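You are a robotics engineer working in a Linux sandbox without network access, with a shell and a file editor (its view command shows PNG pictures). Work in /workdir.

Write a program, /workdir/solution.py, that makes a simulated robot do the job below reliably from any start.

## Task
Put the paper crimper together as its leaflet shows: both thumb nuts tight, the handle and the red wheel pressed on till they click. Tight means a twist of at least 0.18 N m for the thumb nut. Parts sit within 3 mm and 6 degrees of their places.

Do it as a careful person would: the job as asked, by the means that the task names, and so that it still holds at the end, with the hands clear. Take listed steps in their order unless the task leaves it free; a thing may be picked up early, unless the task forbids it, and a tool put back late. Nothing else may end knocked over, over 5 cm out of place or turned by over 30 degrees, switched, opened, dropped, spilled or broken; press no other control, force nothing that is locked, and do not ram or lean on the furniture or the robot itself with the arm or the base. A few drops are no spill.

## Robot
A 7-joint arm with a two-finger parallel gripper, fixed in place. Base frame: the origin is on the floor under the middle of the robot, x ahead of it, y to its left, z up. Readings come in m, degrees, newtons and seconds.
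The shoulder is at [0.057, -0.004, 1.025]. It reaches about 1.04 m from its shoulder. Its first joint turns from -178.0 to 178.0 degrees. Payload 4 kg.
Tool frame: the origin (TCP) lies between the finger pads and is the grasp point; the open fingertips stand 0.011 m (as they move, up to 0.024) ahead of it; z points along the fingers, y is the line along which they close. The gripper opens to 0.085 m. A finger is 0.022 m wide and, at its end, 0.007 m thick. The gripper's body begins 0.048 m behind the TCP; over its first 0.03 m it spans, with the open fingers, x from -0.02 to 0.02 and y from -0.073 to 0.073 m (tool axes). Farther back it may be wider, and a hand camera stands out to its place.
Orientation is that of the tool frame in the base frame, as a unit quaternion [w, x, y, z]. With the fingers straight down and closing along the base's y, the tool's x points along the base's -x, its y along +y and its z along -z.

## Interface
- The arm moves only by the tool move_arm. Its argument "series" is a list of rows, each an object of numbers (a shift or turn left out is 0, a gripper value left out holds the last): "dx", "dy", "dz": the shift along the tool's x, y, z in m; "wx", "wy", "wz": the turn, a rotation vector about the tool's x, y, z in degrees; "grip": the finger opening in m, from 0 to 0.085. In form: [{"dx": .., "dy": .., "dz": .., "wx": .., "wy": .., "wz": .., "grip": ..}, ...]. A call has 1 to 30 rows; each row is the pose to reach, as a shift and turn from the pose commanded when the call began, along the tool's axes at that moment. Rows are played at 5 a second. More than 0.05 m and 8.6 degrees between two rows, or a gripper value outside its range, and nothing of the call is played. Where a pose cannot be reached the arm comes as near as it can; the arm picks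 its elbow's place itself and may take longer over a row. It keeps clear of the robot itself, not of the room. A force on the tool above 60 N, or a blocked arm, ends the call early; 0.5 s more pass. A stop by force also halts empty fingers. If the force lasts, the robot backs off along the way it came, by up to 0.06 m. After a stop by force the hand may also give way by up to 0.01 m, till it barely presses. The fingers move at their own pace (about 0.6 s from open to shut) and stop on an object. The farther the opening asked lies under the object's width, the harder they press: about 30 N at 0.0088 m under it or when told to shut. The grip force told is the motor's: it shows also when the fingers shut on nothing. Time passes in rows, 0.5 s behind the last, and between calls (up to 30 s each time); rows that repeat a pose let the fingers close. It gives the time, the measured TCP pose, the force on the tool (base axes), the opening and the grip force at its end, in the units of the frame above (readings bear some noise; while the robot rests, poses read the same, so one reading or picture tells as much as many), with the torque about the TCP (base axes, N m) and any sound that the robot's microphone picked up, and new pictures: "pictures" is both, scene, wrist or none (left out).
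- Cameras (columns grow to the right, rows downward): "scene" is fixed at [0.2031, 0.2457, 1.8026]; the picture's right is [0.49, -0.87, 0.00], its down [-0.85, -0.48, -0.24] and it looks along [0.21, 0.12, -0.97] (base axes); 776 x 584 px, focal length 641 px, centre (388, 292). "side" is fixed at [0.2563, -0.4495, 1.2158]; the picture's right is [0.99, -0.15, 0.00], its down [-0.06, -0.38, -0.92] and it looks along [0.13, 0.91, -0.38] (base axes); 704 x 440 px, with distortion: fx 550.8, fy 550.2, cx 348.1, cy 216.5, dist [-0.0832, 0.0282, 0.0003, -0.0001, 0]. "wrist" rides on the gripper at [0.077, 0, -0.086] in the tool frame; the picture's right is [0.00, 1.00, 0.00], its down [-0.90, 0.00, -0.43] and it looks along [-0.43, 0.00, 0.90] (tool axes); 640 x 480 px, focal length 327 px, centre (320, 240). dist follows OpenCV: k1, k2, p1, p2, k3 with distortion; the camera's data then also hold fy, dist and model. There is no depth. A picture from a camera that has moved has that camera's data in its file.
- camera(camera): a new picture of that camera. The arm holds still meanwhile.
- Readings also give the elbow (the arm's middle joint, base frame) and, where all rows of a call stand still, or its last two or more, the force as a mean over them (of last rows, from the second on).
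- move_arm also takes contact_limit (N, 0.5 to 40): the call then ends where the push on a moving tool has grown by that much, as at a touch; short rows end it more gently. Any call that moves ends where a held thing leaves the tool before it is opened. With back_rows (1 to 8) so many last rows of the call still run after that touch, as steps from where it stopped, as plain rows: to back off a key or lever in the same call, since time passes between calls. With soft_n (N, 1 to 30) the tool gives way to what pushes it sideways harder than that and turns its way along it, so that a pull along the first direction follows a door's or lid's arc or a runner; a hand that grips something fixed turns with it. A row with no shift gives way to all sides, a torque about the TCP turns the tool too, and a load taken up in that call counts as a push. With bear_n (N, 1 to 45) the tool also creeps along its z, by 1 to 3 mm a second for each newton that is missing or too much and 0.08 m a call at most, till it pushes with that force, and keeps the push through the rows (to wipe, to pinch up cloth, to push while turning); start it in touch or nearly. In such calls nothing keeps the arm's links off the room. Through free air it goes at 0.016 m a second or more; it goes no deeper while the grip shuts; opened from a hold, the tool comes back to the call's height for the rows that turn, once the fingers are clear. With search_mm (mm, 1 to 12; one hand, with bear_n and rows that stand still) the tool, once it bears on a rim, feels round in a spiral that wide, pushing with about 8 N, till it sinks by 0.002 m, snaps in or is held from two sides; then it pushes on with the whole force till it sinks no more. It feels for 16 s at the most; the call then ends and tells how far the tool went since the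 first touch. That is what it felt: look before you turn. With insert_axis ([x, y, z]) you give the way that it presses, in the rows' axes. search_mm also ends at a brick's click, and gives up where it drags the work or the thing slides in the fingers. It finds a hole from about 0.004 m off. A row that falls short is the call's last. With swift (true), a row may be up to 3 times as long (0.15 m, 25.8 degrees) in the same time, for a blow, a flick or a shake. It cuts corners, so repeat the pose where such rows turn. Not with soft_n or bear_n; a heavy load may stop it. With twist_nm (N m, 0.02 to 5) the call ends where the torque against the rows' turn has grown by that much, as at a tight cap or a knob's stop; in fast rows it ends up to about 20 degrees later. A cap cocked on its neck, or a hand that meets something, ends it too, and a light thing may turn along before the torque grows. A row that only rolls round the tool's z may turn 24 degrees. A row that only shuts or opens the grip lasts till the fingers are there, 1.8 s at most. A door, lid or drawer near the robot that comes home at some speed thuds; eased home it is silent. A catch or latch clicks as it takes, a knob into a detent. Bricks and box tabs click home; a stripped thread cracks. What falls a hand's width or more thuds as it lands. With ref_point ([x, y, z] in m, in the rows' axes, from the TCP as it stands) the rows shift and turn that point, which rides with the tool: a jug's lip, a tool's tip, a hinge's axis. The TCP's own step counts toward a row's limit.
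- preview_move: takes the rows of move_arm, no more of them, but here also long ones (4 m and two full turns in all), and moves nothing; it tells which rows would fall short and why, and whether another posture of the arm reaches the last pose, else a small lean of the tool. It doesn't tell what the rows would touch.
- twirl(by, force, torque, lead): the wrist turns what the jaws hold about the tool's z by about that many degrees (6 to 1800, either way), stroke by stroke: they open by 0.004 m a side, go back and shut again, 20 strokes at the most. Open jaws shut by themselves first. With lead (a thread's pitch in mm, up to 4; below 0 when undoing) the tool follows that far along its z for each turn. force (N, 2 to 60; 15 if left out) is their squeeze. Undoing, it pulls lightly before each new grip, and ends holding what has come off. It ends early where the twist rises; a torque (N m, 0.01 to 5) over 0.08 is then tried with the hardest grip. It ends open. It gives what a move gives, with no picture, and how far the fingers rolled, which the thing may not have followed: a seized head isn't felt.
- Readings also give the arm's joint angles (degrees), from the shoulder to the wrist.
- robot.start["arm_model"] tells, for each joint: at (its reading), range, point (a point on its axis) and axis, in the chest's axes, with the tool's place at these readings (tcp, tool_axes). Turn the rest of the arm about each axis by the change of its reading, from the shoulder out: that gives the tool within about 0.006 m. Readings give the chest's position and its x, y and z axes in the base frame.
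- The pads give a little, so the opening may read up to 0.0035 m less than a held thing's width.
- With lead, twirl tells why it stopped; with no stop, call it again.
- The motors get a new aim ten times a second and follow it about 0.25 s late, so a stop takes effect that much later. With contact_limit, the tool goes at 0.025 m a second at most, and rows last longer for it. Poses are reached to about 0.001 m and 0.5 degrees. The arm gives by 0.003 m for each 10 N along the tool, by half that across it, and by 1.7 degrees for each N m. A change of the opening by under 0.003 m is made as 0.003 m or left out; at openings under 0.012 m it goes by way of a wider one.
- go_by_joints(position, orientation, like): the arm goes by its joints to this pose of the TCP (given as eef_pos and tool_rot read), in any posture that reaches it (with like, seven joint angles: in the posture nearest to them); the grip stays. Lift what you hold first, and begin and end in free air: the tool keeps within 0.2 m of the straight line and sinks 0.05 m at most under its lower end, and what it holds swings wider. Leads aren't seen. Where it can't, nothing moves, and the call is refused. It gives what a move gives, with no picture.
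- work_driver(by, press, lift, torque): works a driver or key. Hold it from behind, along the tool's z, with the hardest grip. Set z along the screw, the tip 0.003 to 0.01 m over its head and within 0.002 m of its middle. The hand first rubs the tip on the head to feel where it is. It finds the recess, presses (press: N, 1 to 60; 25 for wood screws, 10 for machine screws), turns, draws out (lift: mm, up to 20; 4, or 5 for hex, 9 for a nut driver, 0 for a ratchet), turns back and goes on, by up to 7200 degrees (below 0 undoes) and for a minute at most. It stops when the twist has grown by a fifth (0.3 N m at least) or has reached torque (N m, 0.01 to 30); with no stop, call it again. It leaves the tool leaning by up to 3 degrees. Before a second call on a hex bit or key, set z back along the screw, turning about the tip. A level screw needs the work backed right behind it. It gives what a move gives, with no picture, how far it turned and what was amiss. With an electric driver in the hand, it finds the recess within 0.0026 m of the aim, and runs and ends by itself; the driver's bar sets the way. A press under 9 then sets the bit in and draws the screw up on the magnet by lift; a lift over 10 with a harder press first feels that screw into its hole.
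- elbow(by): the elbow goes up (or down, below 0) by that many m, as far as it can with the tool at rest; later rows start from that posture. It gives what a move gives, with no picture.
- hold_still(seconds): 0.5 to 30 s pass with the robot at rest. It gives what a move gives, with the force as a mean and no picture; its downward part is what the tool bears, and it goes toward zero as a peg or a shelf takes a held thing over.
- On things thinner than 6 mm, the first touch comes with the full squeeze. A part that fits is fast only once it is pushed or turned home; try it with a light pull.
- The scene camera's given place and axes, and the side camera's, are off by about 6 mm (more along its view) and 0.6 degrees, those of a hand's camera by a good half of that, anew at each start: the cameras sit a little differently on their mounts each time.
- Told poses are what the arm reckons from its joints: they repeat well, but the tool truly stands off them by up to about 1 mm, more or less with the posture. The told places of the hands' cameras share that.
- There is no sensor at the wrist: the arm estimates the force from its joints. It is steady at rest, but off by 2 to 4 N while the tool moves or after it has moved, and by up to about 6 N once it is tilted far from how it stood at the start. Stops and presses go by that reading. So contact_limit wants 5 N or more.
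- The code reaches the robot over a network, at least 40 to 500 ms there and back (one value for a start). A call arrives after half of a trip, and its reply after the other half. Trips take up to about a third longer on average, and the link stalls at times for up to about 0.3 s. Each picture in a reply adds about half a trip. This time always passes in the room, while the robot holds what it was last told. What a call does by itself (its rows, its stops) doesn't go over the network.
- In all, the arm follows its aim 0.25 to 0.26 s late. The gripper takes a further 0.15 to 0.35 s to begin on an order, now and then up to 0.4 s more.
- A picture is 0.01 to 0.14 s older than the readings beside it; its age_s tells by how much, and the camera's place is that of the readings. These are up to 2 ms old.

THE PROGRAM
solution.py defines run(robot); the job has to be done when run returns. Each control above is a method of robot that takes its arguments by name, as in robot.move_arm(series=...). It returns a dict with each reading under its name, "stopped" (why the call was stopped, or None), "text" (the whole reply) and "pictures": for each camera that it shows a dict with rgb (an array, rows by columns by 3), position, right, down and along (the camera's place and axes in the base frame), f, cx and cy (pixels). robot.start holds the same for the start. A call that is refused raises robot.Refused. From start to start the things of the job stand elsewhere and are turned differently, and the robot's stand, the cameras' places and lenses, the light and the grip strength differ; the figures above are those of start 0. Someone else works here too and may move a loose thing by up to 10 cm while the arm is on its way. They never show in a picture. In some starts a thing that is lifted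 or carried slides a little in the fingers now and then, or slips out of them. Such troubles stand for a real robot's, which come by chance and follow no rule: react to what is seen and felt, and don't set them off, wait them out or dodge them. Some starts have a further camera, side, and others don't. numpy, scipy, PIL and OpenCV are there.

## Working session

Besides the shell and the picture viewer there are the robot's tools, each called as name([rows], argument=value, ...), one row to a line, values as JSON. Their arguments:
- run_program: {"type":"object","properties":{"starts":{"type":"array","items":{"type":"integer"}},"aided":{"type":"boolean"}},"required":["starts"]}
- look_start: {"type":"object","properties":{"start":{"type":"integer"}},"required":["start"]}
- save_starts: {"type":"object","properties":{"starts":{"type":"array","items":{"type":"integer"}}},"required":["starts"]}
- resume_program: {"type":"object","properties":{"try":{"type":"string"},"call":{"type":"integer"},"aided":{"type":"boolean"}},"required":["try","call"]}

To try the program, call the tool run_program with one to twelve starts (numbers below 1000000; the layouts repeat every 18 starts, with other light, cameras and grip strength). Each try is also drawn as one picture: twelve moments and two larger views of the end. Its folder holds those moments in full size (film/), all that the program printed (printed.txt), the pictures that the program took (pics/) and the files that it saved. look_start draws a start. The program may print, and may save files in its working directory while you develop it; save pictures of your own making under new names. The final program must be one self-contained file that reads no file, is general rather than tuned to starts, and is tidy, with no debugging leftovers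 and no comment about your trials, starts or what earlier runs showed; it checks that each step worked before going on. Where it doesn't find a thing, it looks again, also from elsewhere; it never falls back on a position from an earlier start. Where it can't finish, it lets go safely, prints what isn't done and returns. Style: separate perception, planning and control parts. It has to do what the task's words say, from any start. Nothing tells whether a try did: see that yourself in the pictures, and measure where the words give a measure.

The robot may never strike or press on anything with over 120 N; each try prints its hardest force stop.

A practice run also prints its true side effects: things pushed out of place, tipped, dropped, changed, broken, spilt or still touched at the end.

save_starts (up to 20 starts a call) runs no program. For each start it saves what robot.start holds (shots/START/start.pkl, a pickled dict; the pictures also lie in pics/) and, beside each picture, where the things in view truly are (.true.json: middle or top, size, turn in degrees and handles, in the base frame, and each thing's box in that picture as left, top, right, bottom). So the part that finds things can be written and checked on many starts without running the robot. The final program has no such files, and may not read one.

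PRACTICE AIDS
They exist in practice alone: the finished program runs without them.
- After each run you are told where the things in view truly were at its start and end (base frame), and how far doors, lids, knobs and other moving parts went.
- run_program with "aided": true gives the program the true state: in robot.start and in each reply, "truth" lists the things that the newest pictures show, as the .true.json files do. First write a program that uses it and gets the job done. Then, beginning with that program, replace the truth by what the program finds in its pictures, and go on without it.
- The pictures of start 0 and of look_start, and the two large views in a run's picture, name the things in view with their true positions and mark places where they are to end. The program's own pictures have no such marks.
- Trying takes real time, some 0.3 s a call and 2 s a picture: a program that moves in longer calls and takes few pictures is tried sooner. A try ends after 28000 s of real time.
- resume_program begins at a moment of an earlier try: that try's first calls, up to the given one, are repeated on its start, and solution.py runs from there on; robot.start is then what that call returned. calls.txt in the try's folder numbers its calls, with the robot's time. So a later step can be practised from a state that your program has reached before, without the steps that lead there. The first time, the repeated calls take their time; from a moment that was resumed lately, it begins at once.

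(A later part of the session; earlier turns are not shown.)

View /workdir/v/m0.png

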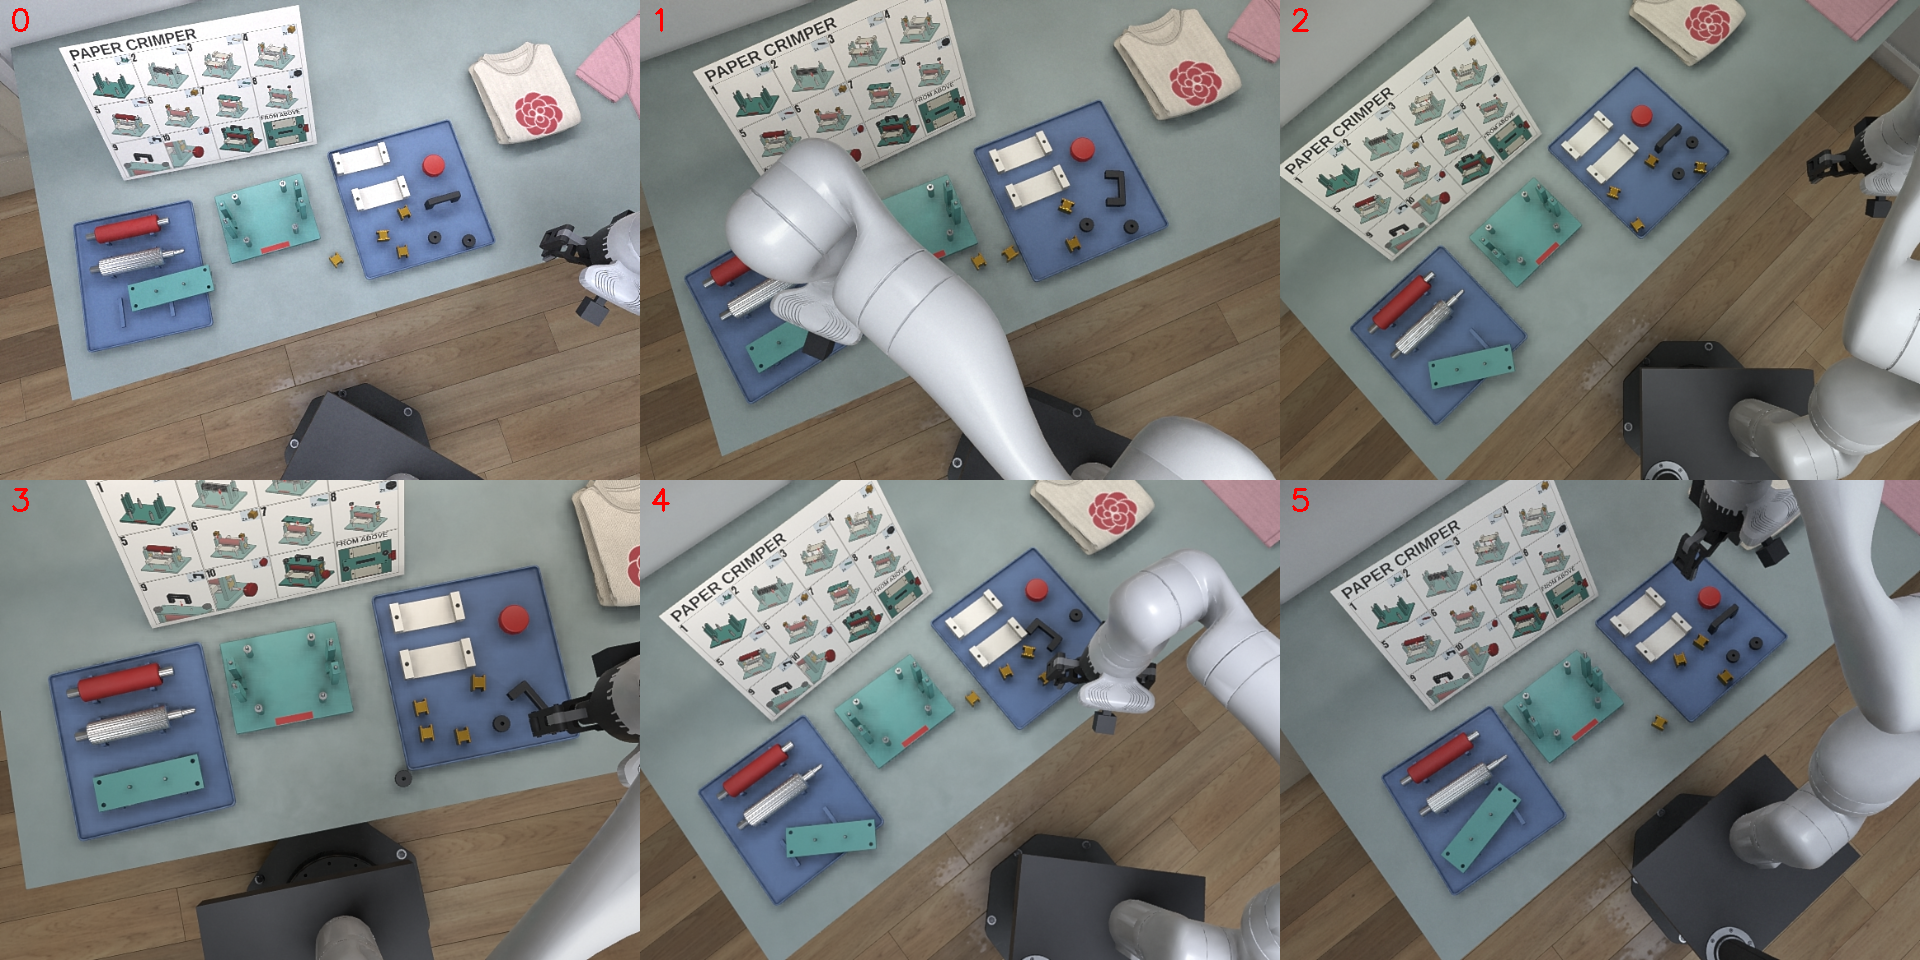

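View /workdir/v/m1.png

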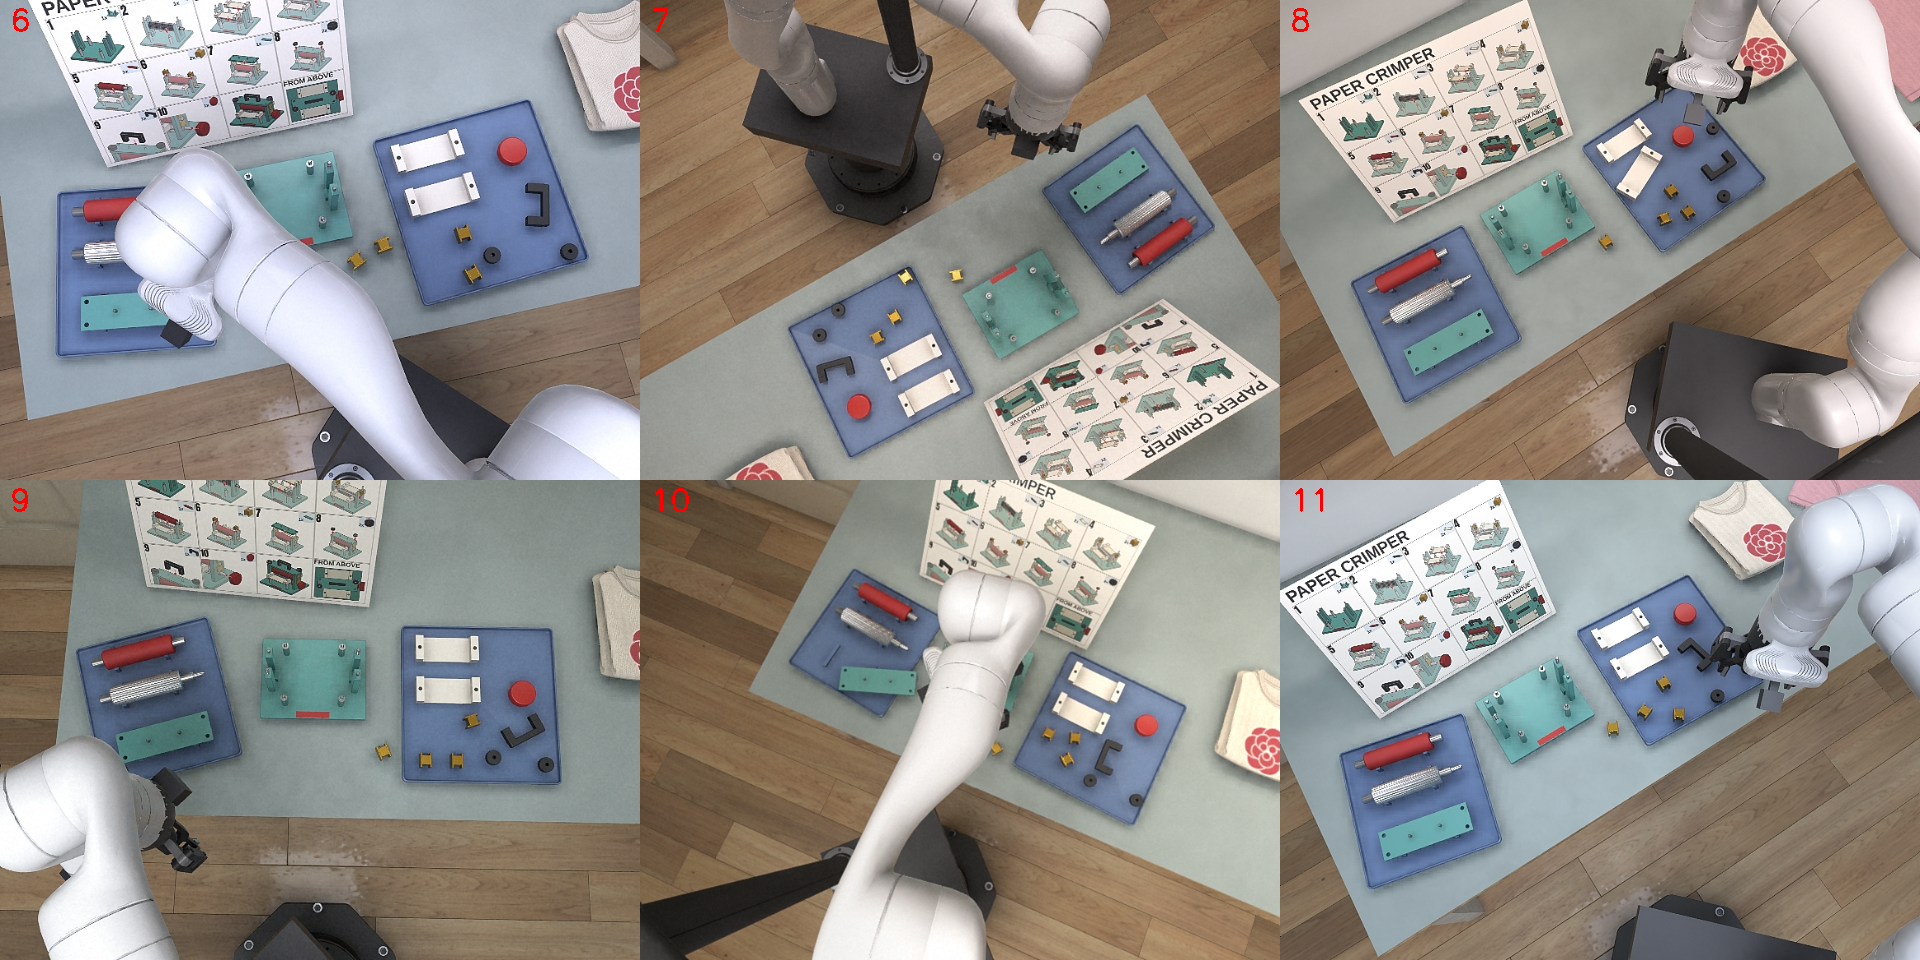

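View /workdir/v/m2.png

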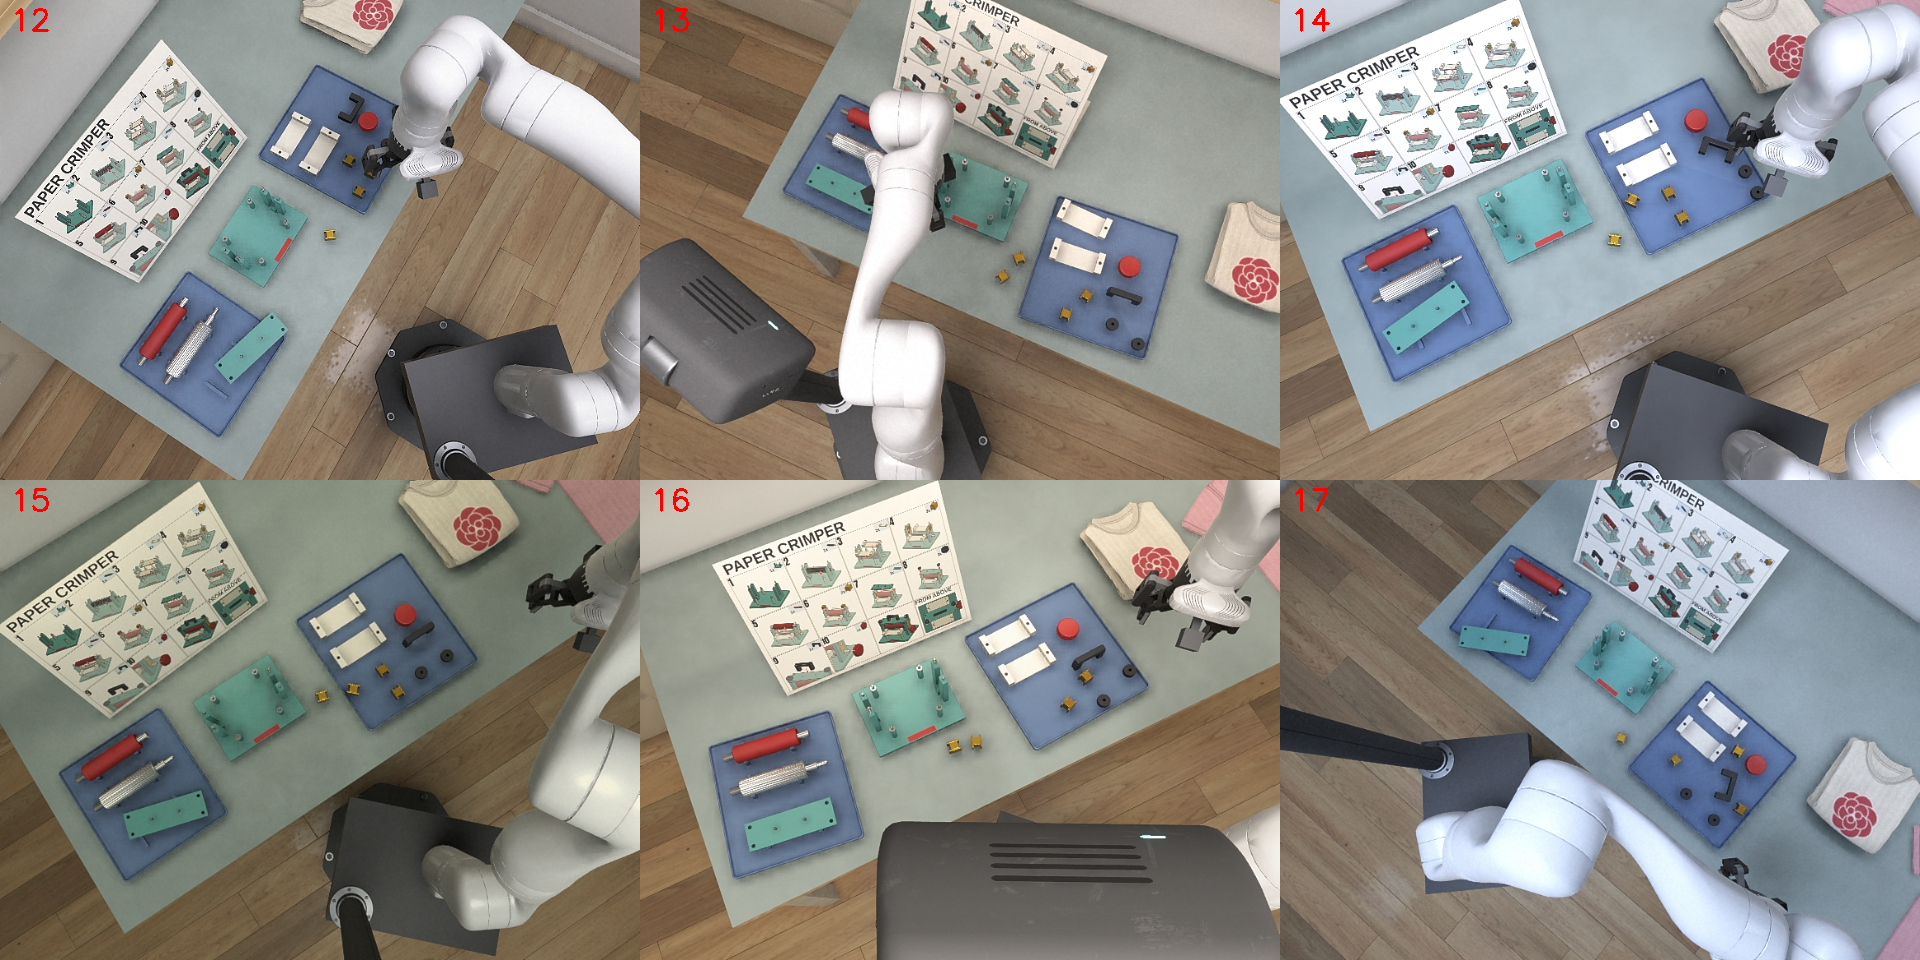

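```bash
cd /workdir; cat > /tmp/a.py <<'E'
import pickle, json, numpy as np, cv2
for i in range(18):
    seen={}
    for c in ['scene','side','wrist']:
        for t in json.load(open(f'shots/{i}/pics/000_{c}.true.json'))['things']:
            seen[(t['name'],tuple(t.get('centre',t.get('top',[0]))))]=t
    print('---',i)
    for k in sorted(seen):
        t=seen[k]; 
        if i<3: print('  ',{a:b for a,b in t.items() if a!='box'})
        else: print('  ',t['name'][:8],t['centre'],t['yaw'],t['tilt'],end=';')
    print()
E
python3 /tmp/a.py
```

```text
--- 0
   {'name': 'bearing block', 'centre': [0.399, 0.325, 0.75], 'size': [0.02, 0.026, 0.02], 'yaw': 156.0, 'tilt': 0, 'foot_top_z': [0.74, 0.76]}
   {'name': 'bearing block', 'centre': [0.479, 0.214, 0.754], 'size': [0.02, 0.026, 0.02], 'yaw': 128.0, 'tilt': 0, 'foot_top_z': [0.744, 0.764]}
   {'name': 'bearing block', 'centre': [0.489, 0.264, 0.754], 'size': [0.02, 0.026, 0.02], 'yaw': -146.0, 'tilt': 0, 'foot_top_z': [0.744, 0.764]}
   {'name': 'bearing block', 'centre': [0.554, 0.249, 0.754], 'size': [0.02, 0.026, 0.02], 'yaw': 141.0, 'tilt': 0, 'foot_top_z': [0.744, 0.764]}
   {'name': 'bridge plate', 'centre': [0.188, 0.588, 0.76], 'size': [0.166, 0.054, 0.017], 'yaw': -46.0, 'tilt': 0, 'foot_top_z': [0.752, 0.769]}
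   {'name': 'carrying handle', 'centre': [0.615, 0.191, 0.762], 'size': [0.07, 0.014, 0.036], 'yaw': -45.0, 'tilt': 0, 'foot_top_z': [0.744, 0.78]}
   {'name': 'feed table', 'centre': [0.569, 0.311, 0.753], 'size': [0.114, 0.046, 0.018], 'yaw': -45.0, 'tilt': 0, 'foot_top_z': [0.744, 0.762]}
   {'name': 'feed table', 'centre': [0.618, 0.383, 0.753], 'size': [0.114, 0.046, 0.018], 'yaw': -47.0, 'tilt': 0, 'foot_top_z': [0.744, 0.762]}
   {'name': 'fittings tray', 'centre': [0.594, 0.255, 0.746], 'size': [0.28, 0.29, 0.012], 'yaw': -45.0, 'tilt': 0, 'foot_top_z': [0.74, 0.752]}
   {'name': 'fluted roller', 'centre': [0.203, 0.676, 0.762], 'size': [0.035, 0.035, 0.19], 'yaw': -156.0, 'tilt': 90, 'foot_top_z': [0.744, 0.779]}
   {'name': 'rubber roller', 'centre': [0.249, 0.729, 0.762], 'size': [0.035, 0.035, 0.17], 'yaw': -150.0, 'tilt': 90, 'foot_top_z': [0.744, 0.779]}
   {'name': 'thumb nut', 'centre': [0.537, 0.17, 0.752], 'size': [0.027, 0.027, 0.016], 'yaw': -45.0, 'tilt': 0, 'foot_top_z': [0.744, 0.76]}
   {'name': 'thumb nut', 'centre': [0.565, 0.105, 0.752], 'size': [0.027, 0.027, 0.016], 'yaw': -174.0, 'tilt': 0, 'foot_top_z': [0.744, 0.76]}
   {'name': 'turning wheel', 'centre': [0.675, 0.241, 0.757], 'size': [0.048, 0.048, 0.026], 'yaw': -25.0, 'tilt': 0, 'foot_top_z': [0.744, 0.77]}

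--- 1
   {'name': 'bearing block', 'centre': [0.356, 0.326, 0.75], 'size': [0.02, 0.026, 0.02], 'yaw': 143.0, 'tilt': 0, 'foot_top_z': [0.74, 0.76]}
   {'name': 'bearing block', 'centre': [0.391, 0.277, 0.75], 'size': [0.02, 0.026, 0.02], 'yaw': 57.0, 'tilt': 0, 'foot_top_z': [0.74, 0.76]}
   {'name': 'bearing block', 'centre': [0.451, 0.175, 0.754], 'size': [0.02, 0.026, 0.02], 'yaw': -45.0, 'tilt': 0, 'foot_top_z': [0.744, 0.764]}
   {'name': 'bearing block', 'centre': [0.517, 0.211, 0.754], 'size': [0.02, 0.026, 0.02], 'yaw': 180.0, 'tilt': 0, 'foot_top_z': [0.744, 0.764]}
   {'name': 'bridge plate', 'centre': [0.106, 0.581, 0.76], 'size': [0.166, 0.054, 0.017], 'yaw': -36.0, 'tilt': 0, 'foot_top_z': [0.752, 0.769]}
   {'name': 'carrying handle', 'centre': [0.588, 0.136, 0.751], 'size': [0.07, 0.014, 0.036], 'yaw': 21.0, 'tilt': 90, 'foot_top_z': [0.744, 0.758]}
   {'name': 'crimper frame', 'centre': [0.375, 0.46, 0.804], 'size': [0.19, 0.15, 0.128], 'yaw': -45.0, 'tilt': 0, 'foot_top_z': [0.74, 0.868]}
   {'name': 'feed table', 'centre': [0.533, 0.276, 0.753], 'size': [0.114, 0.046, 0.018], 'yaw': -45.0, 'tilt': 0, 'foot_top_z': [0.744, 0.762]}
   {'name': 'feed table', 'centre': [0.588, 0.331, 0.753], 'size': [0.114, 0.046, 0.018], 'yaw': -45.0, 'tilt': 0, 'foot_top_z': [0.744, 0.762]}
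   {'name': 'fluted roller', 'centre': [0.162, 0.658, 0.762], 'size': [0.035, 0.035, 0.19], 'yaw': -114.0, 'tilt': 90, 'foot_top_z': [0.744, 0.779]}
   {'name': 'roller tray', 'centre': [0.147, 0.637, 0.751], 'size': [0.25, 0.27, 0.023], 'yaw': -36.0, 'tilt': 0, 'foot_top_z': [0.74, 0.763]}
   {'name': 'rubber roller', 'centre': [0.195, 0.72, 0.762], 'size': [0.035, 0.035, 0.17], 'yaw': -107.0, 'tilt': 90, 'foot_top_z': [0.744, 0.779]}
   {'name': 'thumb nut', 'centre': [0.496, 0.164, 0.752], 'size': [0.027, 0.027, 0.016], 'yaw': -155.0, 'tilt': 0, 'foot_top_z': [0.744, 0.76]}
   {'name': 'thumb nut', 'centre': [0.524, 0.086, 0.752], 'size': [0.027, 0.027, 0.016], 'yaw': -127.0, 'tilt': 0, 'foot_top_z': [0.744, 0.76]}
   {'name': 'turning wheel', 'centre': [0.636, 0.221, 0.757], 'size': [0.048, 0.048, 0.026], 'yaw': 116.0, 'tilt': 0, 'foot_top_z': [0.744, 0.77]}

--- 2
   {'name': 'bearing block', 'centre': [0.458, 0.223, 0.754], 'size': [0.02, 0.026, 0.02], 'yaw': -55.0, 'tilt': 0, 'foot_top_z': [0.744, 0.764]}
   {'name': 'bearing block', 'centre': [0.529, 0.273, 0.754], 'size': [0.02, 0.026, 0.02], 'yaw': -18.0, 'tilt': 0, 'foot_top_z': [0.744, 0.764]}
   {'name': 'bearing block', 'centre': [0.586, 0.087, 0.754], 'size': [0.02, 0.026, 0.02], 'yaw': 171.0, 'tilt': 0, 'foot_top_z': [0.744, 0.764]}
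   {'name': 'bearing block', 'centre': [0.6, 0.192, 0.754], 'size': [0.02, 0.026, 0.02], 'yaw': 146.0, 'tilt': 0, 'foot_top_z': [0.744, 0.764]}
   {'name': 'bridge plate', 'centre': [0.166, 0.556, 0.76], 'size': [0.166, 0.054, 0.017], 'yaw': 102.0, 'tilt': 0, 'foot_top_z': [0.752, 0.769]}
   {'name': 'carrying handle', 'centre': [0.651, 0.156, 0.762], 'size': [0.07, 0.014, 0.036], 'yaw': -45.0, 'tilt': 0, 'foot_top_z': [0.744, 0.78]}
   {'name': 'feed table', 'centre': [0.604, 0.276, 0.753], 'size': [0.114, 0.046, 0.018], 'yaw': -45.0, 'tilt': 0, 'foot_top_z': [0.744, 0.762]}
   {'name': 'feed table', 'centre': [0.659, 0.331, 0.753], 'size': [0.114, 0.046, 0.018], 'yaw': -45.0, 'tilt': 0, 'foot_top_z': [0.744, 0.762]}
   {'name': 'fittings tray', 'centre': [0.629, 0.219, 0.746], 'size': [0.28, 0.29, 0.012], 'yaw': -45.0, 'tilt': 0, 'foot_top_z': [0.74, 0.752]}
   {'name': 'fluted roller', 'centre': [0.251, 0.647, 0.762], 'size': [0.035, 0.035, 0.19], 'yaw': -122.0, 'tilt': 90, 'foot_top_z': [0.744, 0.779]}
   {'name': 'rubber roller', 'centre': [0.293, 0.704, 0.762], 'size': [0.035, 0.035, 0.17], 'yaw': -113.0, 'tilt': 90, 'foot_top_z': [0.744, 0.779]}
   {'name': 'thumb nut', 'centre': [0.573, 0.134, 0.752], 'size': [0.027, 0.027, 0.016], 'yaw': -45.0, 'tilt': 0, 'foot_top_z': [0.744, 0.76]}
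   {'name': 'thumb nut', 'centre': [0.644, 0.103, 0.752], 'size': [0.027, 0.027, 0.016], 'yaw': -166.0, 'tilt': 0, 'foot_top_z': [0.744, 0.76]}
   {'name': 'turning wheel', 'centre': [0.703, 0.212, 0.757], 'size': [0.048, 0.048, 0.026], 'yaw': -39.0, 'tilt': 0, 'foot_top_z': [0.744, 0.77]}

--- 3
   bearing  [0.343, -0.245, 0.754] -90.0 0;   bearing  [0.358, -0.19, 0.754] -94.0 0;   bearing  [0.4, -0.19, 0.754] -90.0 0;   bearing  [0.421, -0.288, 0.754] 78.0 0;   bridge p [0.365, 0.252, 0.76] -88.0 0;   carrying [0.373, -0.363, 0.751] 28.0 90;   feed tab [0.472, -0.232, 0.753] -90.0 0;   feed tab [0.55, -0.232, 0.753] -90.0 0;   fittings [0.45, -0.29, 0.746] -90.0 0;   fluted r [0.46, 0.255, 0.762] -166.0 90;   rubber r [0.53, 0.267, 0.762] -159.0 90;   thumb nu [0.295, -0.14, 0.748] -127.0 0;   thumb nu [0.35, -0.31, 0.752] -90.0 0;   turning  [0.51, -0.365, 0.757] -90.0 0;
--- 4
   bearing  [0.452, 0.344, 0.75] -43.0 0;   bearing  [0.511, 0.204, 0.754] -137.0 0;   bearing  [0.514, 0.284, 0.754] 122.0 0;   bearing  [0.56, 0.244, 0.754] -4.0 0;   bridge p [0.149, 0.576, 0.76] -78.0 0;   carrying [0.604, 0.215, 0.751] 56.0 90;   crimper  [0.41, 0.495, 0.804] -45.0 0;   feed tab [0.574, 0.307, 0.753] -45.0 0;   feed tab [0.628, 0.362, 0.753] -45.0 0;   fittings [0.599, 0.25, 0.746] -45.0 0;   fluted r [0.216, 0.682, 0.762] -141.0 90;   rubber r [0.258, 0.739, 0.762] -131.0 90;   thumb nu [0.543, 0.165, 0.752] -45.0 0;   thumb nu [0.652, 0.154, 0.752] -162.0 0;   turning  [0.695, 0.24, 0.757] -45.0 0;
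--- 5
   bearing  [0.327, -0.173, 0.754] 89.0 0;   bearing  [0.34, -0.011, 0.75] -69.0 0;   bearing  [0.412, -0.129, 0.754] -115.0 0;   bearing  [0.414, -0.188, 0.754] -77.0 0;   bridge p [0.399, 0.376, 0.76] -77.0 0;   carrying [0.421, -0.255, 0.762] -88.0 0;   crimper  [0.49, 0.11, 0.804] -90.0 0;   feed tab [0.47, -0.135, 0.753] -88.0 0;   feed tab [0.548, -0.133, 0.753] -88.0 0;   fittings [0.449, -0.194, 0.746] -88.0 0;   fluted r [0.482, 0.353, 0.762] -165.0 90;   rubber r [0.553, 0.358, 0.762] -159.0 90;   thumb nu [0.34, -0.272, 0.752] -170.0 0;   thumb nu [0.35, -0.217, 0.752] -88.0 0;   turning  [0.475, -0.266, 0.757] -54.0 0;
--- 6
   bearing  [0.251, 0.349, 0.75] -112.0 0;   bearing  [0.297, 0.326, 0.75] 52.0 0;   bearing  [0.332, 0.182, 0.754] 150.0 0;   bearing  [0.381, 0.228, 0.754] -42.0 0;   bridge p [-0.005, 0.601, 0.76] -53.0 0;   carrying [0.491, 0.149, 0.751] 29.0 90;   crimper  [0.269, 0.495, 0.804] -45.0 0;   crimper  [0.38, 0.703, 0.873] -44.0 0;   feed tab [0.419, 0.29, 0.753] -42.0 0;   feed tab [0.471, 0.349, 0.753] -42.0 0;   fluted r [0.071, 0.658, 0.762] -131.0 90;   roller t [0.051, 0.643, 0.751] -53.0 0;   rubber r [0.121, 0.708, 0.762] -124.0 90;   thumb nu [0.376, 0.171, 0.752] 139.0 0;   thumb nu [0.448, 0.07, 0.752] 126.0 0;   turning  [0.544, 0.23, 0.757] -42.0 0;
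--- 7
   bearing  [0.353, 0.39, 0.75] 27.0 0;   bearing  [0.384, 0.292, 0.754] 141.0 0;   bearing  [0.466, 0.292, 0.754] 136.0 0;   bearing  [0.514, 0.27, 0.754] 41.0 0;   bridge p [0.081, 0.643, 0.76] -40.0 0;   carrying [0.597, 0.206, 0.751] -59.0 90;   crimper  [0.375, 0.53, 0.804] -45.0 0;   feed tab [0.534, 0.346, 0.753] -48.0 0;   feed tab [0.591, 0.398, 0.753] -48.0 0;   fluted r [0.142, 0.716, 0.762] -118.0 90;   roller t [0.126, 0.696, 0.751] -40.0 0;   rubber r [0.179, 0.776, 0.762] -111.0 90;   thumb nu [0.482, 0.179, 0.752] -164.0 0;   thumb nu [0.54, 0.157, 0.752] -48.0 0;   turning  [0.651, 0.273, 0.757] -48.0 0;
--- 8
   bearing  [0.29, 0.382, 0.75] 140.0 0;   bearing  [0.364, 0.274, 0.754] 33.0 0;   bearing  [0.388, 0.23, 0.754] -42.0 0;   bearing  [0.426, 0.272, 0.754] -42.0 0;   bridge p [0.027, 0.635, 0.76] -48.0 0;   carrying [0.507, 0.183, 0.751] -43.0 90;   crimper  [0.304, 0.53, 0.804] -45.0 0;   feed tab [0.453, 0.345, 0.753] -19.0 0;   feed tab [0.517, 0.392, 0.753] -42.0 0;   fittings [0.493, 0.279, 0.746] -42.0 0;   fluted r [0.098, 0.699, 0.762] -126.0 90;   rubber r [0.144, 0.753, 0.762] -119.0 90;   thumb nu [0.44, 0.163, 0.752] 3.0 0;   thumb nu [0.589, 0.21, 0.752] -153.0 0;   turning  [0.553, 0.271, 0.757] -66.0 0;
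--- 9
   bearing  [0.476, 0.312, 0.75] -22.0 0;   bearing  [0.518, 0.25, 0.754] -45.0 0;   bearing  [0.557, 0.211, 0.754] -45.0 0;   bearing  [0.629, 0.241, 0.754] 63.0 0;   bridge p [0.215, 0.598, 0.76] -29.0 0;   carrying [0.683, 0.165, 0.751] -17.0 90;   crimper  [0.481, 0.495, 0.804] -45.0 0;   feed tab [0.639, 0.311, 0.753] -45.0 0;   feed tab [0.694, 0.366, 0.753] -45.0 0;   fluted r [0.261, 0.682, 0.762] -107.0 90;   roller t [0.249, 0.66, 0.751] -29.0 0;   rubber r [0.286, 0.748, 0.762] -100.0 90;   thumb nu [0.608, 0.17, 0.752] -45.0 0;   thumb nu [0.665, 0.097, 0.752] 124.0 0;   turning  [0.728, 0.214, 0.757] -39.0 0;
--- 10
   bearing  [0.332, 0.28, 0.75] 99.0 0;   bearing  [0.448, 0.267, 0.754] -50.0 0;   bearing  [0.46, 0.202, 0.754] 5.0 0;   bearing  [0.495, 0.238, 0.754] -28.0 0;   bridge p [0.15, 0.515, 0.76] -27.0 0;   carrying [0.545, 0.174, 0.751] -137.0 90;   crimper  [0.375, 0.46, 0.804] -45.0 0;   crimper  [0.538, 0.632, 0.873] -48.0 0;   feed tab [0.53, 0.282, 0.753] -50.0 0;   feed tab [0.589, 0.332, 0.753] -50.0 0;   fittings [0.551, 0.223, 0.746] -50.0 0;   fluted r [0.179, 0.631, 0.762] -172.0 90;   rubber r [0.229, 0.682, 0.762] -167.0 90;   thumb nu [0.487, 0.144, 0.752] -50.0 0;   thumb nu [0.558, 0.071, 0.752] -14.0 0;   turning  [0.645, 0.205, 0.757] -50.0 0;
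--- 11
   bearing  [0.473, 0.334, 0.75] 110.0 0;   bearing  [0.52, 0.28, 0.754] 67.0 0;   bearing  [0.529, 0.213, 0.754] -82.0 0;   bearing  [0.587, 0.255, 0.754] -48.0 0;   bridge p [0.203, 0.625, 0.76] -57.0 0;   carrying [0.668, 0.202, 0.751] 55.0 90;   feed tab [0.631, 0.313, 0.753] -48.0 0;   feed tab [0.689, 0.365, 0.753] -48.0 0;   fittings [0.654, 0.255, 0.746] -48.0 0;   fluted r [0.283, 0.677, 0.762] -135.0 90;   rubber r [0.336, 0.723, 0.762] -128.0 90;   thumb nu [0.584, 0.145, 0.752] 53.0 0;   thumb nu [0.659, 0.094, 0.752] -53.0 0;   turning  [0.749, 0.24, 0.757] -48.0 0;
--- 12
   bearing  [0.476, 0.302, 0.75] 172.0 0;   bearing  [0.558, 0.212, 0.754] -44.0 0;   bearing  [0.598, 0.174, 0.754] -44.0 0;   bearing  [0.637, 0.215, 0.754] -44.0 0;   bridge p [0.275, 0.525, 0.76] -61.0 0;   carrying [0.767, 0.175, 0.751] -43.0 90;   crimper  [0.516, 0.46, 0.804] -45.0 0;   feed tab [0.677, 0.276, 0.753] -44.0 0;   feed tab [0.731, 0.333, 0.753] -44.0 0;   fittings [0.704, 0.22, 0.746] -44.0 0;   fluted r [0.311, 0.648, 0.762] -166.0 90;   rubber r [0.355, 0.703, 0.762] -159.0 90;   thumb nu [0.656, 0.119, 0.752] -114.0 0;   thumb nu [0.732, 0.071, 0.752] -33.0 0;   turning  [0.719, 0.148, 0.757] 19.0 0;
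--- 13
   bearing  [0.358, 0.268, 0.75] -76.0 0;   bearing  [0.406, 0.293, 0.75] 177.0 0;   bearing  [0.45, 0.144, 0.754] -41.0 0;   bearing  [0.507, 0.165, 0.754] -54.0 0;   bridge p [0.105, 0.58, 0.76] -48.0 0;   carrying [0.58, 0.134, 0.762] -41.0 0;   crimper  [0.375, 0.46, 0.804] -45.0 0;   feed tab [0.524, 0.25, 0.753] -41.0 0;   feed tab [0.573, 0.322, 0.753] 132.0 0;   fluted r [0.175, 0.644, 0.762] -125.0 90;   roller t [0.156, 0.628, 0.751] -48.0 0;   rubber r [0.22, 0.699, 0.762] -119.0 90;   thumb nu [0.532, 0.088, 0.752] 15.0 0;   thumb nu [0.565, 0.031, 0.752] 159.0 0;   turning  [0.617, 0.187, 0.757] 60.0 0;
--- 14
   bearing  [0.366, 0.358, 0.75] 11.0 0;   bearing  [0.451, 0.246, 0.754] -45.0 0;   bearing  [0.454, 0.351, 0.754] -7.0 0;   bearing  [0.491, 0.286, 0.754] -45.0 0;   bridge p [0.106, 0.653, 0.76] -35.0 0;   carrying [0.612, 0.219, 0.751] 89.0 90;   feed tab [0.533, 0.346, 0.753] -45.0 0;   feed tab [0.588, 0.402, 0.753] -45.0 0;   fittings [0.559, 0.29, 0.746] -45.0 0;   fluted r [0.171, 0.695, 0.762] -116.0 90;   folded c [0.891, 0.177, 0.771] -44.0 0;   rubber r [0.212, 0.753, 0.762] -110.0 90;   thumb nu [0.548, 0.119, 0.752] -35.0 0;   thumb nu [0.583, 0.153, 0.752] 157.0 0;   turning  [0.654, 0.279, 0.757] -45.0 0;
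--- 15
   bearing  [0.357, 0.314, 0.75] 28.0 0;   bearing  [0.384, 0.253, 0.754] 1.0 0;   bearing  [0.397, 0.161, 0.754] -45.0 0;   bearing  [0.437, 0.201, 0.754] -45.0 0;   bridge p [0.052, 0.577, 0.76] 119.0 0;   carrying [0.526, 0.141, 0.762] -45.0 0;   feed tab [0.479, 0.262, 0.753] -45.0 0;   feed tab [0.534, 0.317, 0.753] -45.0 0;   fittings [0.504, 0.205, 0.746] -45.0 0;   fluted r [0.103, 0.655, 0.762] -133.0 90;   folded c [0.82, 0.106, 0.771] -44.0 0;   folded c [0.824, 0.116, 0.75] -46.0 0;   rubber r [0.144, 0.712, 0.762] -126.0 90;   thumb nu [0.448, 0.12, 0.752] -45.0 0;   thumb nu [0.495, 0.073, 0.752] -45.0 0;   turning  [0.562, 0.177, 0.757] 25.0 0;
--- 16
   bearing  [0.252, 0.342, 0.75] -143.0 0;   bearing  [0.275, 0.304, 0.75] 117.0 0;   bearing  [0.411, 0.152, 0.754] 65.0 0;   bearing  [0.48, 0.134, 0.754] -125.0 0;   bridge p [0.006, 0.581, 0.76] -53.0 0;   carrying [0.522, 0.141, 0.762] -41.0 0;   feed tab [0.468, 0.258, 0.753] -41.0 0;   feed tab [0.52, 0.317, 0.753] -41.0 0;   fittings [0.497, 0.203, 0.746] -41.0 0;   fluted r [0.081, 0.639, 0.762] -130.0 90;   rubber r [0.131, 0.689, 0.762] -124.0 90;   thumb nu [0.441, 0.087, 0.752] 117.0 0;   thumb nu [0.524, 0.053, 0.752] -174.0 0;   turning  [0.573, 0.199, 0.757] -68.0 0;
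--- 17
   bearing  [0.383, 0.181, 0.75] -23.0 0;   bearing  [0.503, 0.118, 0.754] -60.0 0;   bearing  [0.637, -0.009, 0.754] -128.0 0;   bearing  [0.65, 0.124, 0.754] -39.0 0;   bridge p [0.1, 0.445, 0.76] 166.0 0;   carrying [0.614, 0.048, 0.751] 66.0 90;   feed tab [0.568, 0.162, 0.753] -48.0 0;   feed tab [0.626, 0.214, 0.753] -48.0 0;   fittings [0.591, 0.104, 0.746] -48.0 0;   fluted r [0.185, 0.538, 0.762] -105.0 90;   rubber r [0.22, 0.599, 0.762] -97.0 90;   thumb nu [0.519, 0.037, 0.752] 31.0 0;   thumb nu [0.574, -0.027, 0.752] -48.0 0;   turning  [0.685, 0.089, 0.757] -48.0 0;
```

look_start(start=9)

```text
clock: 0.0
eef_pos: [0.1719, 0.4266, 1.0772]
tool_rot: [0.0, 0.0, 1.0, 0.0]
contact_force: [0.0, 0.0, 0.0]
ft_torque: [0.0, 0.0, 0.0]
opening: 0.0853
grasp_force: 0.1
joint angles: [75.8, 17.8, 0.9, 79.2, -0.3, 82.9, 105.2]
elbow: [0.0969, 0.124, 1.4252]
chest position: [-0.0, -0.0, 1.0249]
chest axes: [[1.0, 0.0, 0.0], [0.0, 1.0, 0.0], [0.0, 0.0, 1.0]]
pictures: runs/002_start9/pics/000_scene.png, runs/002_start9/pics/000_wrist.png, runs/002_start9/pics/000_side.png
```

View /workdir/runs/002_start9/pics/000_scene.png

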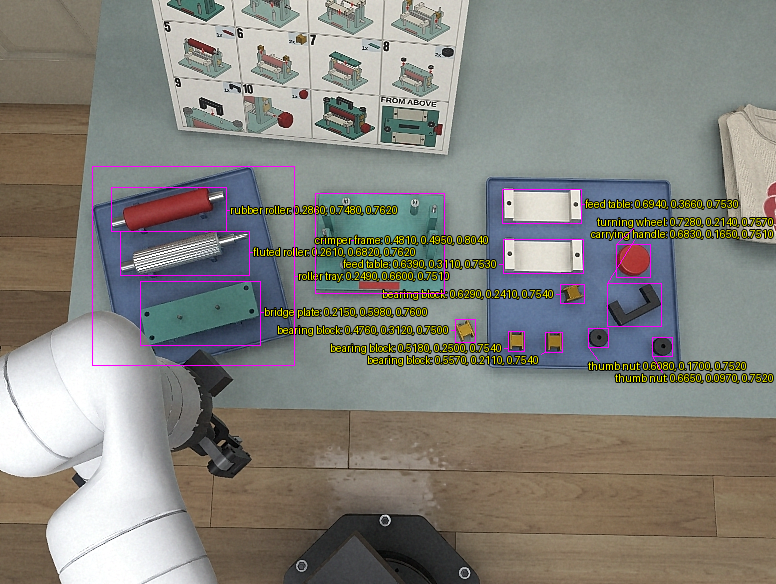

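View /workdir/runs/002_start9/pics/000_wrist.png

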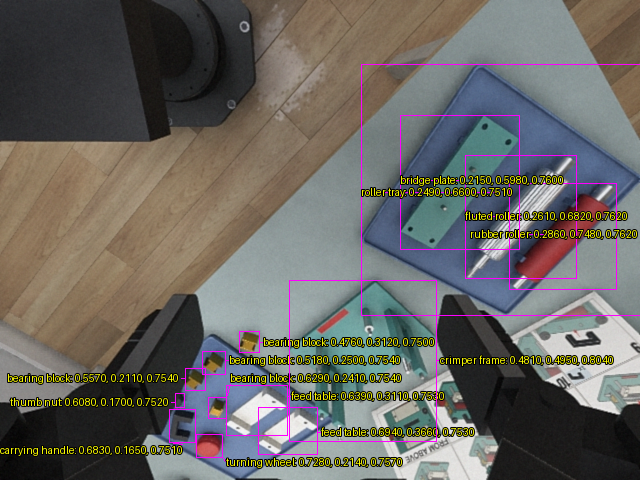

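```bash
cd /workdir; grep -h -o '{"name": "crimper l[^}]*}' shots/*/pics/*.true.json | head -3;  grep -h -o '{"name": "crimper [^f][^}]*}' shots/*/pics/*.true.json | head -3; cat shots/*/pics/*.true.json | grep -o '"name": "[^"]*"' | sort | uniq -c
```

```text
{"name": "crimper leaflet", "centre": [0.538, 0.632, 0.873], "size": [0.42, 0.193, 0.265], "yaw": -48.0, "tilt": 0, "foot_top_z": [0.74, 1.005], "box": [339, 0, 625, 207]}
{"name": "crimper leaflet", "centre": [0.538, 0.632, 0.873], "size": [0.42, 0.193, 0.265], "yaw": -48.0, "tilt": 0, "foot_top_z": [0.74, 1.005], "box": [119, 123, 287, 296]}
{"name": "crimper leaflet", "centre": [0.538, 0.632, 0.873], "size": [0.42, 0.193, 0.265], "yaw": -48.0, "tilt": 0, "foot_top_z": [0.74, 1.005], "box": [365, 181, 640, 480]}
{"name": "crimper leaflet", "centre": [0.538, 0.632, 0.873], "size": [0.42, 0.193, 0.265], "yaw": -48.0, "tilt": 0, "foot_top_z": [0.74, 1.005], "box": [339, 0, 625, 207]}
{"name": "crimper leaflet", "centre": [0.538, 0.632, 0.873], "size": [0.42, 0.193, 0.265], "yaw": -48.0, "tilt": 0, "foot_top_z": [0.74, 1.005], "box": [119, 123, 287, 296]}
{"name": "crimper leaflet", "centre": [0.538, 0.632, 0.873], "size": [0.42, 0.193, 0.265], "yaw": -48.0, "tilt": 0, "foot_top_z": [0.74, 1.005], "box": [365, 181, 640, 480]}
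    216 "name": "bearing block"
     54 "name": "bridge plate"
     54 "name": "carrying handle"
     30 "name": "crimper frame"
      6 "name": "crimper leaflet"
    108 "name": "feed table"
     39 "name": "fittings tray"
     54 "name": "fluted roller"
      9 "name": "folded cream t-shirt"
     15 "name": "roller tray"
     54 "name": "rubber roller"
    108 "name": "thumb nut"
     54 "name": "turning wheel"
```

```bash
cd /workdir; mkdir -p src; cat > src/base.py <<'E'
import numpy as np, cv2, pickle, time
from scipy.spatial.transform import Rotation as Rot

def quat_R(q): return Rot.from_quat([q[1],q[2],q[3],q[0]]).as_matrix()
def R_quat(R):
    q=Rot.from_matrix(R).as_quat(); return [float(q[3]),float(q[0]),float(q[1]),float(q[2])]
def Rz(d): return Rot.from_euler('z',d,degrees=True).as_matrix()
def Ry(d): return Rot.from_euler('y',d,degrees=True).as_matrix()
def Rx(d): return Rot.from_euler('x',d,degrees=True).as_matrix()
DOWN=np.diag([-1.,1,-1])
def down(yaw,tilt=0):
    "camera looks toward yaw; tilt>0 swings the fingers toward yaw"
    return Rz(yaw)@Ry(-tilt)@DOWN
CAM_T=np.array([0.077,0,-0.086])
CAM_TILT=25.5
class Arm:
    def __init__(s,robot):
        s.r=robot; s.last=robot.start
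        s.p=np.array(robot.start['eef_pos']); s.R=quat_R(robot.start['tool_rot']); s.n=0
    def row(s,p,R):
        d=s.R.T@(p-s.p); w=Rot.from_matrix(s.R.T@R).as_rotvec(degrees=True)
        return dict(dx=float(d[0]),dy=float(d[1]),dz=float(d[2]),wx=float(w[0]),wy=float(w[1]),wz=float(w[2]))
    def go(s,p,R=None,grip=None,step=0.04,astep=8,hold=0,**kw):
        p=np.array(p,float); R=s.R if R is None else R
        rv=Rot.from_matrix(s.R.T@R).as_rotvec()
        n=int(max(1,np.ceil(np.linalg.norm(p-s.p)/step),np.ceil(np.degrees(np.linalg.norm(rv))/astep)))
        poses=[(s.p+(p-s.p)*k/n,s.R@Rot.from_rotvec(rv*k/n).as_matrix()) for k in range(1,n+1)]+[(p,R)]*hold
        while poses:
            ch,poses=poses[:30],poses[30:]
            rows=[s.row(*q) for q in ch]
            if grip is not None:
                for r in rows: r['grip']=grip
            k=dict(kw)
            if poses: k.pop('pictures',None)
            o=s.r.move_arm(series=rows,**k); s.last=o
            s.p,s.R=ch[-1]
            if o['stopped']:
                s.p=np.array(o['eef_pos']); s.R=quat_R(o['tool_rot']); print('STOP',o['stopped']); break
        return o
    def snap(s,name,cam='wrist'):
        o=s.r.camera(camera=cam)
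        pickle.dump({k:v for k,v in o.items()},open(name+'.pkl','wb'))
        return o
    def look(s,cam_pos,yaw,pitch,name):
        "pitch: angle of the view from straight down"
        R=down(yaw,pitch-CAM_TILT)
        o=s.go(np.array(cam_pos)-R@CAM_T,R,hold=2)
        print(name,np.round(s.p,4),o['eef_pos'],o['joint angles'])
        return s.snap(name)
E
cat > src/e1.py <<'E'
def run(robot):
    a=Arm(robot)
    F=np.array([0.481,0.495,0.74]); RF=Rz(-45)
    W=lambda x,y,z: F+RF@np.array([x,y,z])
    o=a.go(a.p,grip=0.085); print(o['text']); print(o.keys())
    for i,(x,y,z) in enumerate([(-0.1,0.05,0.33),(0.08,0.05,0.33),(0.1,0.02,0.26),(-0.1,0.02,0.26)]):
        a.look(W(x,y,z),45,50,f'leaf{i}')
    a.look(W(0,-0.05,0.33),45,15,'frame0')
    a.look(W(0,-0.15,0.28),45,30,'frame1')
E
cat src/base.py src/e1.py > solution.py
```

```text
(no output)
```

run_program(starts=[9], aided=true)

```text
start 9: the program ran to its end; ended at 18 s after 13 calls; force stops 0; side effects: none; picture: runs/003_start9/film.png
truly, at the start (base frame, m): fluted roller middle [0.261, 0.682, 0.762], turned -107.0 degrees; rubber roller middle [0.286, 0.748, 0.762], turned -100.0 degrees; bridge plate middle [0.215, 0.598, 0.76], turned -29.0 degrees; feed table middle [0.694, 0.366, 0.753], turned -45.0 degrees; bearing block middle [0.476, 0.312, 0.75], turned -22.0 degrees; bearing block middle [0.518, 0.25, 0.754], turned -45.0 degrees; feed table middle [0.639, 0.311, 0.753], turned -45.0 degrees; bearing block middle [0.629, 0.241, 0.754], turned 63.0 degrees; bearing block middle [0.557, 0.211, 0.754], turned -45.0 degrees; thumb nut middle [0.608, 0.17, 0.752], turned -45.0 degrees; thumb nut middle [0.665, 0.097, 0.752], turned 124.0 degrees; carrying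 handle middle [0.683, 0.165, 0.751], turned -17.0 degrees; turning wheel middle [0.728, 0.214, 0.757], turned -39.0 degrees; roller tray middle [0.249, 0.66, 0.751], turned -29.0 degrees; crimper frame middle [0.481, 0.495, 0.804], turned -45.0 degrees
truly, at the end (base frame, m): fluted roller middle [0.261, 0.682, 0.762], turned -107.0 degrees; rubber roller middle [0.286, 0.748, 0.762], turned -100.0 degrees; bridge plate middle [0.215, 0.598, 0.76], turned -29.0 degrees; feed table middle [0.694, 0.366, 0.753], turned -45.0 degrees; bearing block middle [0.476, 0.312, 0.75], turned -22.0 degrees; bearing block middle [0.518, 0.25, 0.754], turned -45.0 degrees; feed table middle [0.639, 0.311, 0.753], turned -45.0 degrees; bearing block middle [0.629, 0.241, 0.754], turned 63.0 degrees; bearing block middle [0.557, 0.211, 0.754], turned -45.0 degrees; thumb nut middle [0.608, 0.17, 0.752], turned -45.0 degrees; thumb nut middle [0.665, 0.097, 0.752], turned 124.0 degrees; carrying handle middle [0.683, 0.165, 0.751], turned -17.0 degrees; turning wheel middle [0.728, 0.214, 0.757], turned -39.0 degrees; crimper frame middle [0.481, 0.495, 0.804], turned -45.0 degrees; roller tray middle [0.249, 0.66, 0.751], turned -29.0 degrees; crimper leaflet middle [0.589, 0.746, 0.873], turned -50.0 degrees
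clock: 1.3
eef_pos: [0.1719, 0.4266, 1.0772]
tool_rot: [0.0, 0.0, 1.0, 0.0]
contact_force: [0.0, 0.1, -0.1]
mean force: [0.0, 0.0, -0.01]
ft_torque: [-0.01, 0.0, 0.0]
opening: 0.0853
grasp_force: 0.0
joint angles: [75.8, 17.8, 0.9, 79.2, -0.3, 82.9, 105.2]
elbow: [0.0969, 0.124, 1.4252]
joints allow a turn about the tool's z of: [190.0, -80.0]
chest position: [-0.0, -0.0, 1.0249]
chest axes: [[1.0, 0.0, 0.0], [0.0, 1.0, 0.0], [0.0, 0.0, 1.0]]
dict_keys(['stopped', 'text', 'clock', 'eef_pos', 'tool_rot', 'contact_force', 'mean force', 'ft_torque', 'opening', 'grasp_force', 'joint angles', 'elbow', "joints allow a turn about the tool's z of", 'chest position', 'chest axes', 'truth', 'pictures'])
leaf0 [0.5204 0.6758 1.0237] [0.5047, 0.6647, 1.0253] [58.2, 66.3, -0.2, 2.2, 5.7, 88.3, 165.6]
leaf1 [0.6477 0.5485 1.0237] [0.6282, 0.5328, 1.0243] [38.7, 55.5, -18.7, 28.1, 16.6, 73.8, 175.5]
leaf2 [0.6406 0.5132 0.9537] [0.6185, 0.4977, 0.9547] [30.6, 51.4, -27.2, 52.5, 24.9, 56.6, 169.5]
leaf3 [0.4992 0.6546 0.9537] [0.4819, 0.6441, 0.9561] [51.7, 55.0, -22.8, 43.2, 28.6, 62.6, 153.0]
frame0 [0.4881 0.5021 0.9714] [0.466, 0.5008, 0.9727] [49.9, 69.2, -19.4, 2.2, 17.4, 117.0, 171.7]
frame1 [0.434  0.448  0.9403] [0.4115, 0.4497, 0.9388] [35.4, 39.4, -30.7, 76.0, 22.5, 63.9, 154.9]
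```

```bash
cd /workdir; ls -R runs/003_start9; cat runs/003_start9/calls.txt
```

```text
runs/003_start9:
calls.txt
film
film.png
frame0.pkl
frame1.pkl
leaf0.pkl
leaf1.pkl
leaf2.pkl
leaf3.pkl
pics
printed.txt
solution.py

runs/003_start9/film:
00_0s.png
01_0s.png
02_5s.png
03_5s.png
04_5s.png
05_12s.png
06_12s.png
07_18s.png
08_18s.png
09_18s.png
10_18s.png
11_18s.png

runs/003_start9/pics:
000_scene.json
000_scene.png
000_side.json
000_side.png
000_wrist.json
000_wrist.png
004_wrist.json
004_wrist.png
006_wrist.json
006_wrist.png
008_wrist.json
008_wrist.png
011_wrist.json
011_wrist.png
013_wrist.json
013_wrist.png
016_wrist.json
016_wrist.png
1 1.3 s move_arm
2 5.0 s move_arm
3 5.2 s camera
4 7.5 s move_arm
5 7.6 s camera
6 9.2 s move_arm
7 9.4 s camera
8 11.7 s move_arm
9 11.9 s camera
10 15.2 s move_arm
11 15.4 s camera
12 18.1 s move_arm
13 18.3 s camera
```

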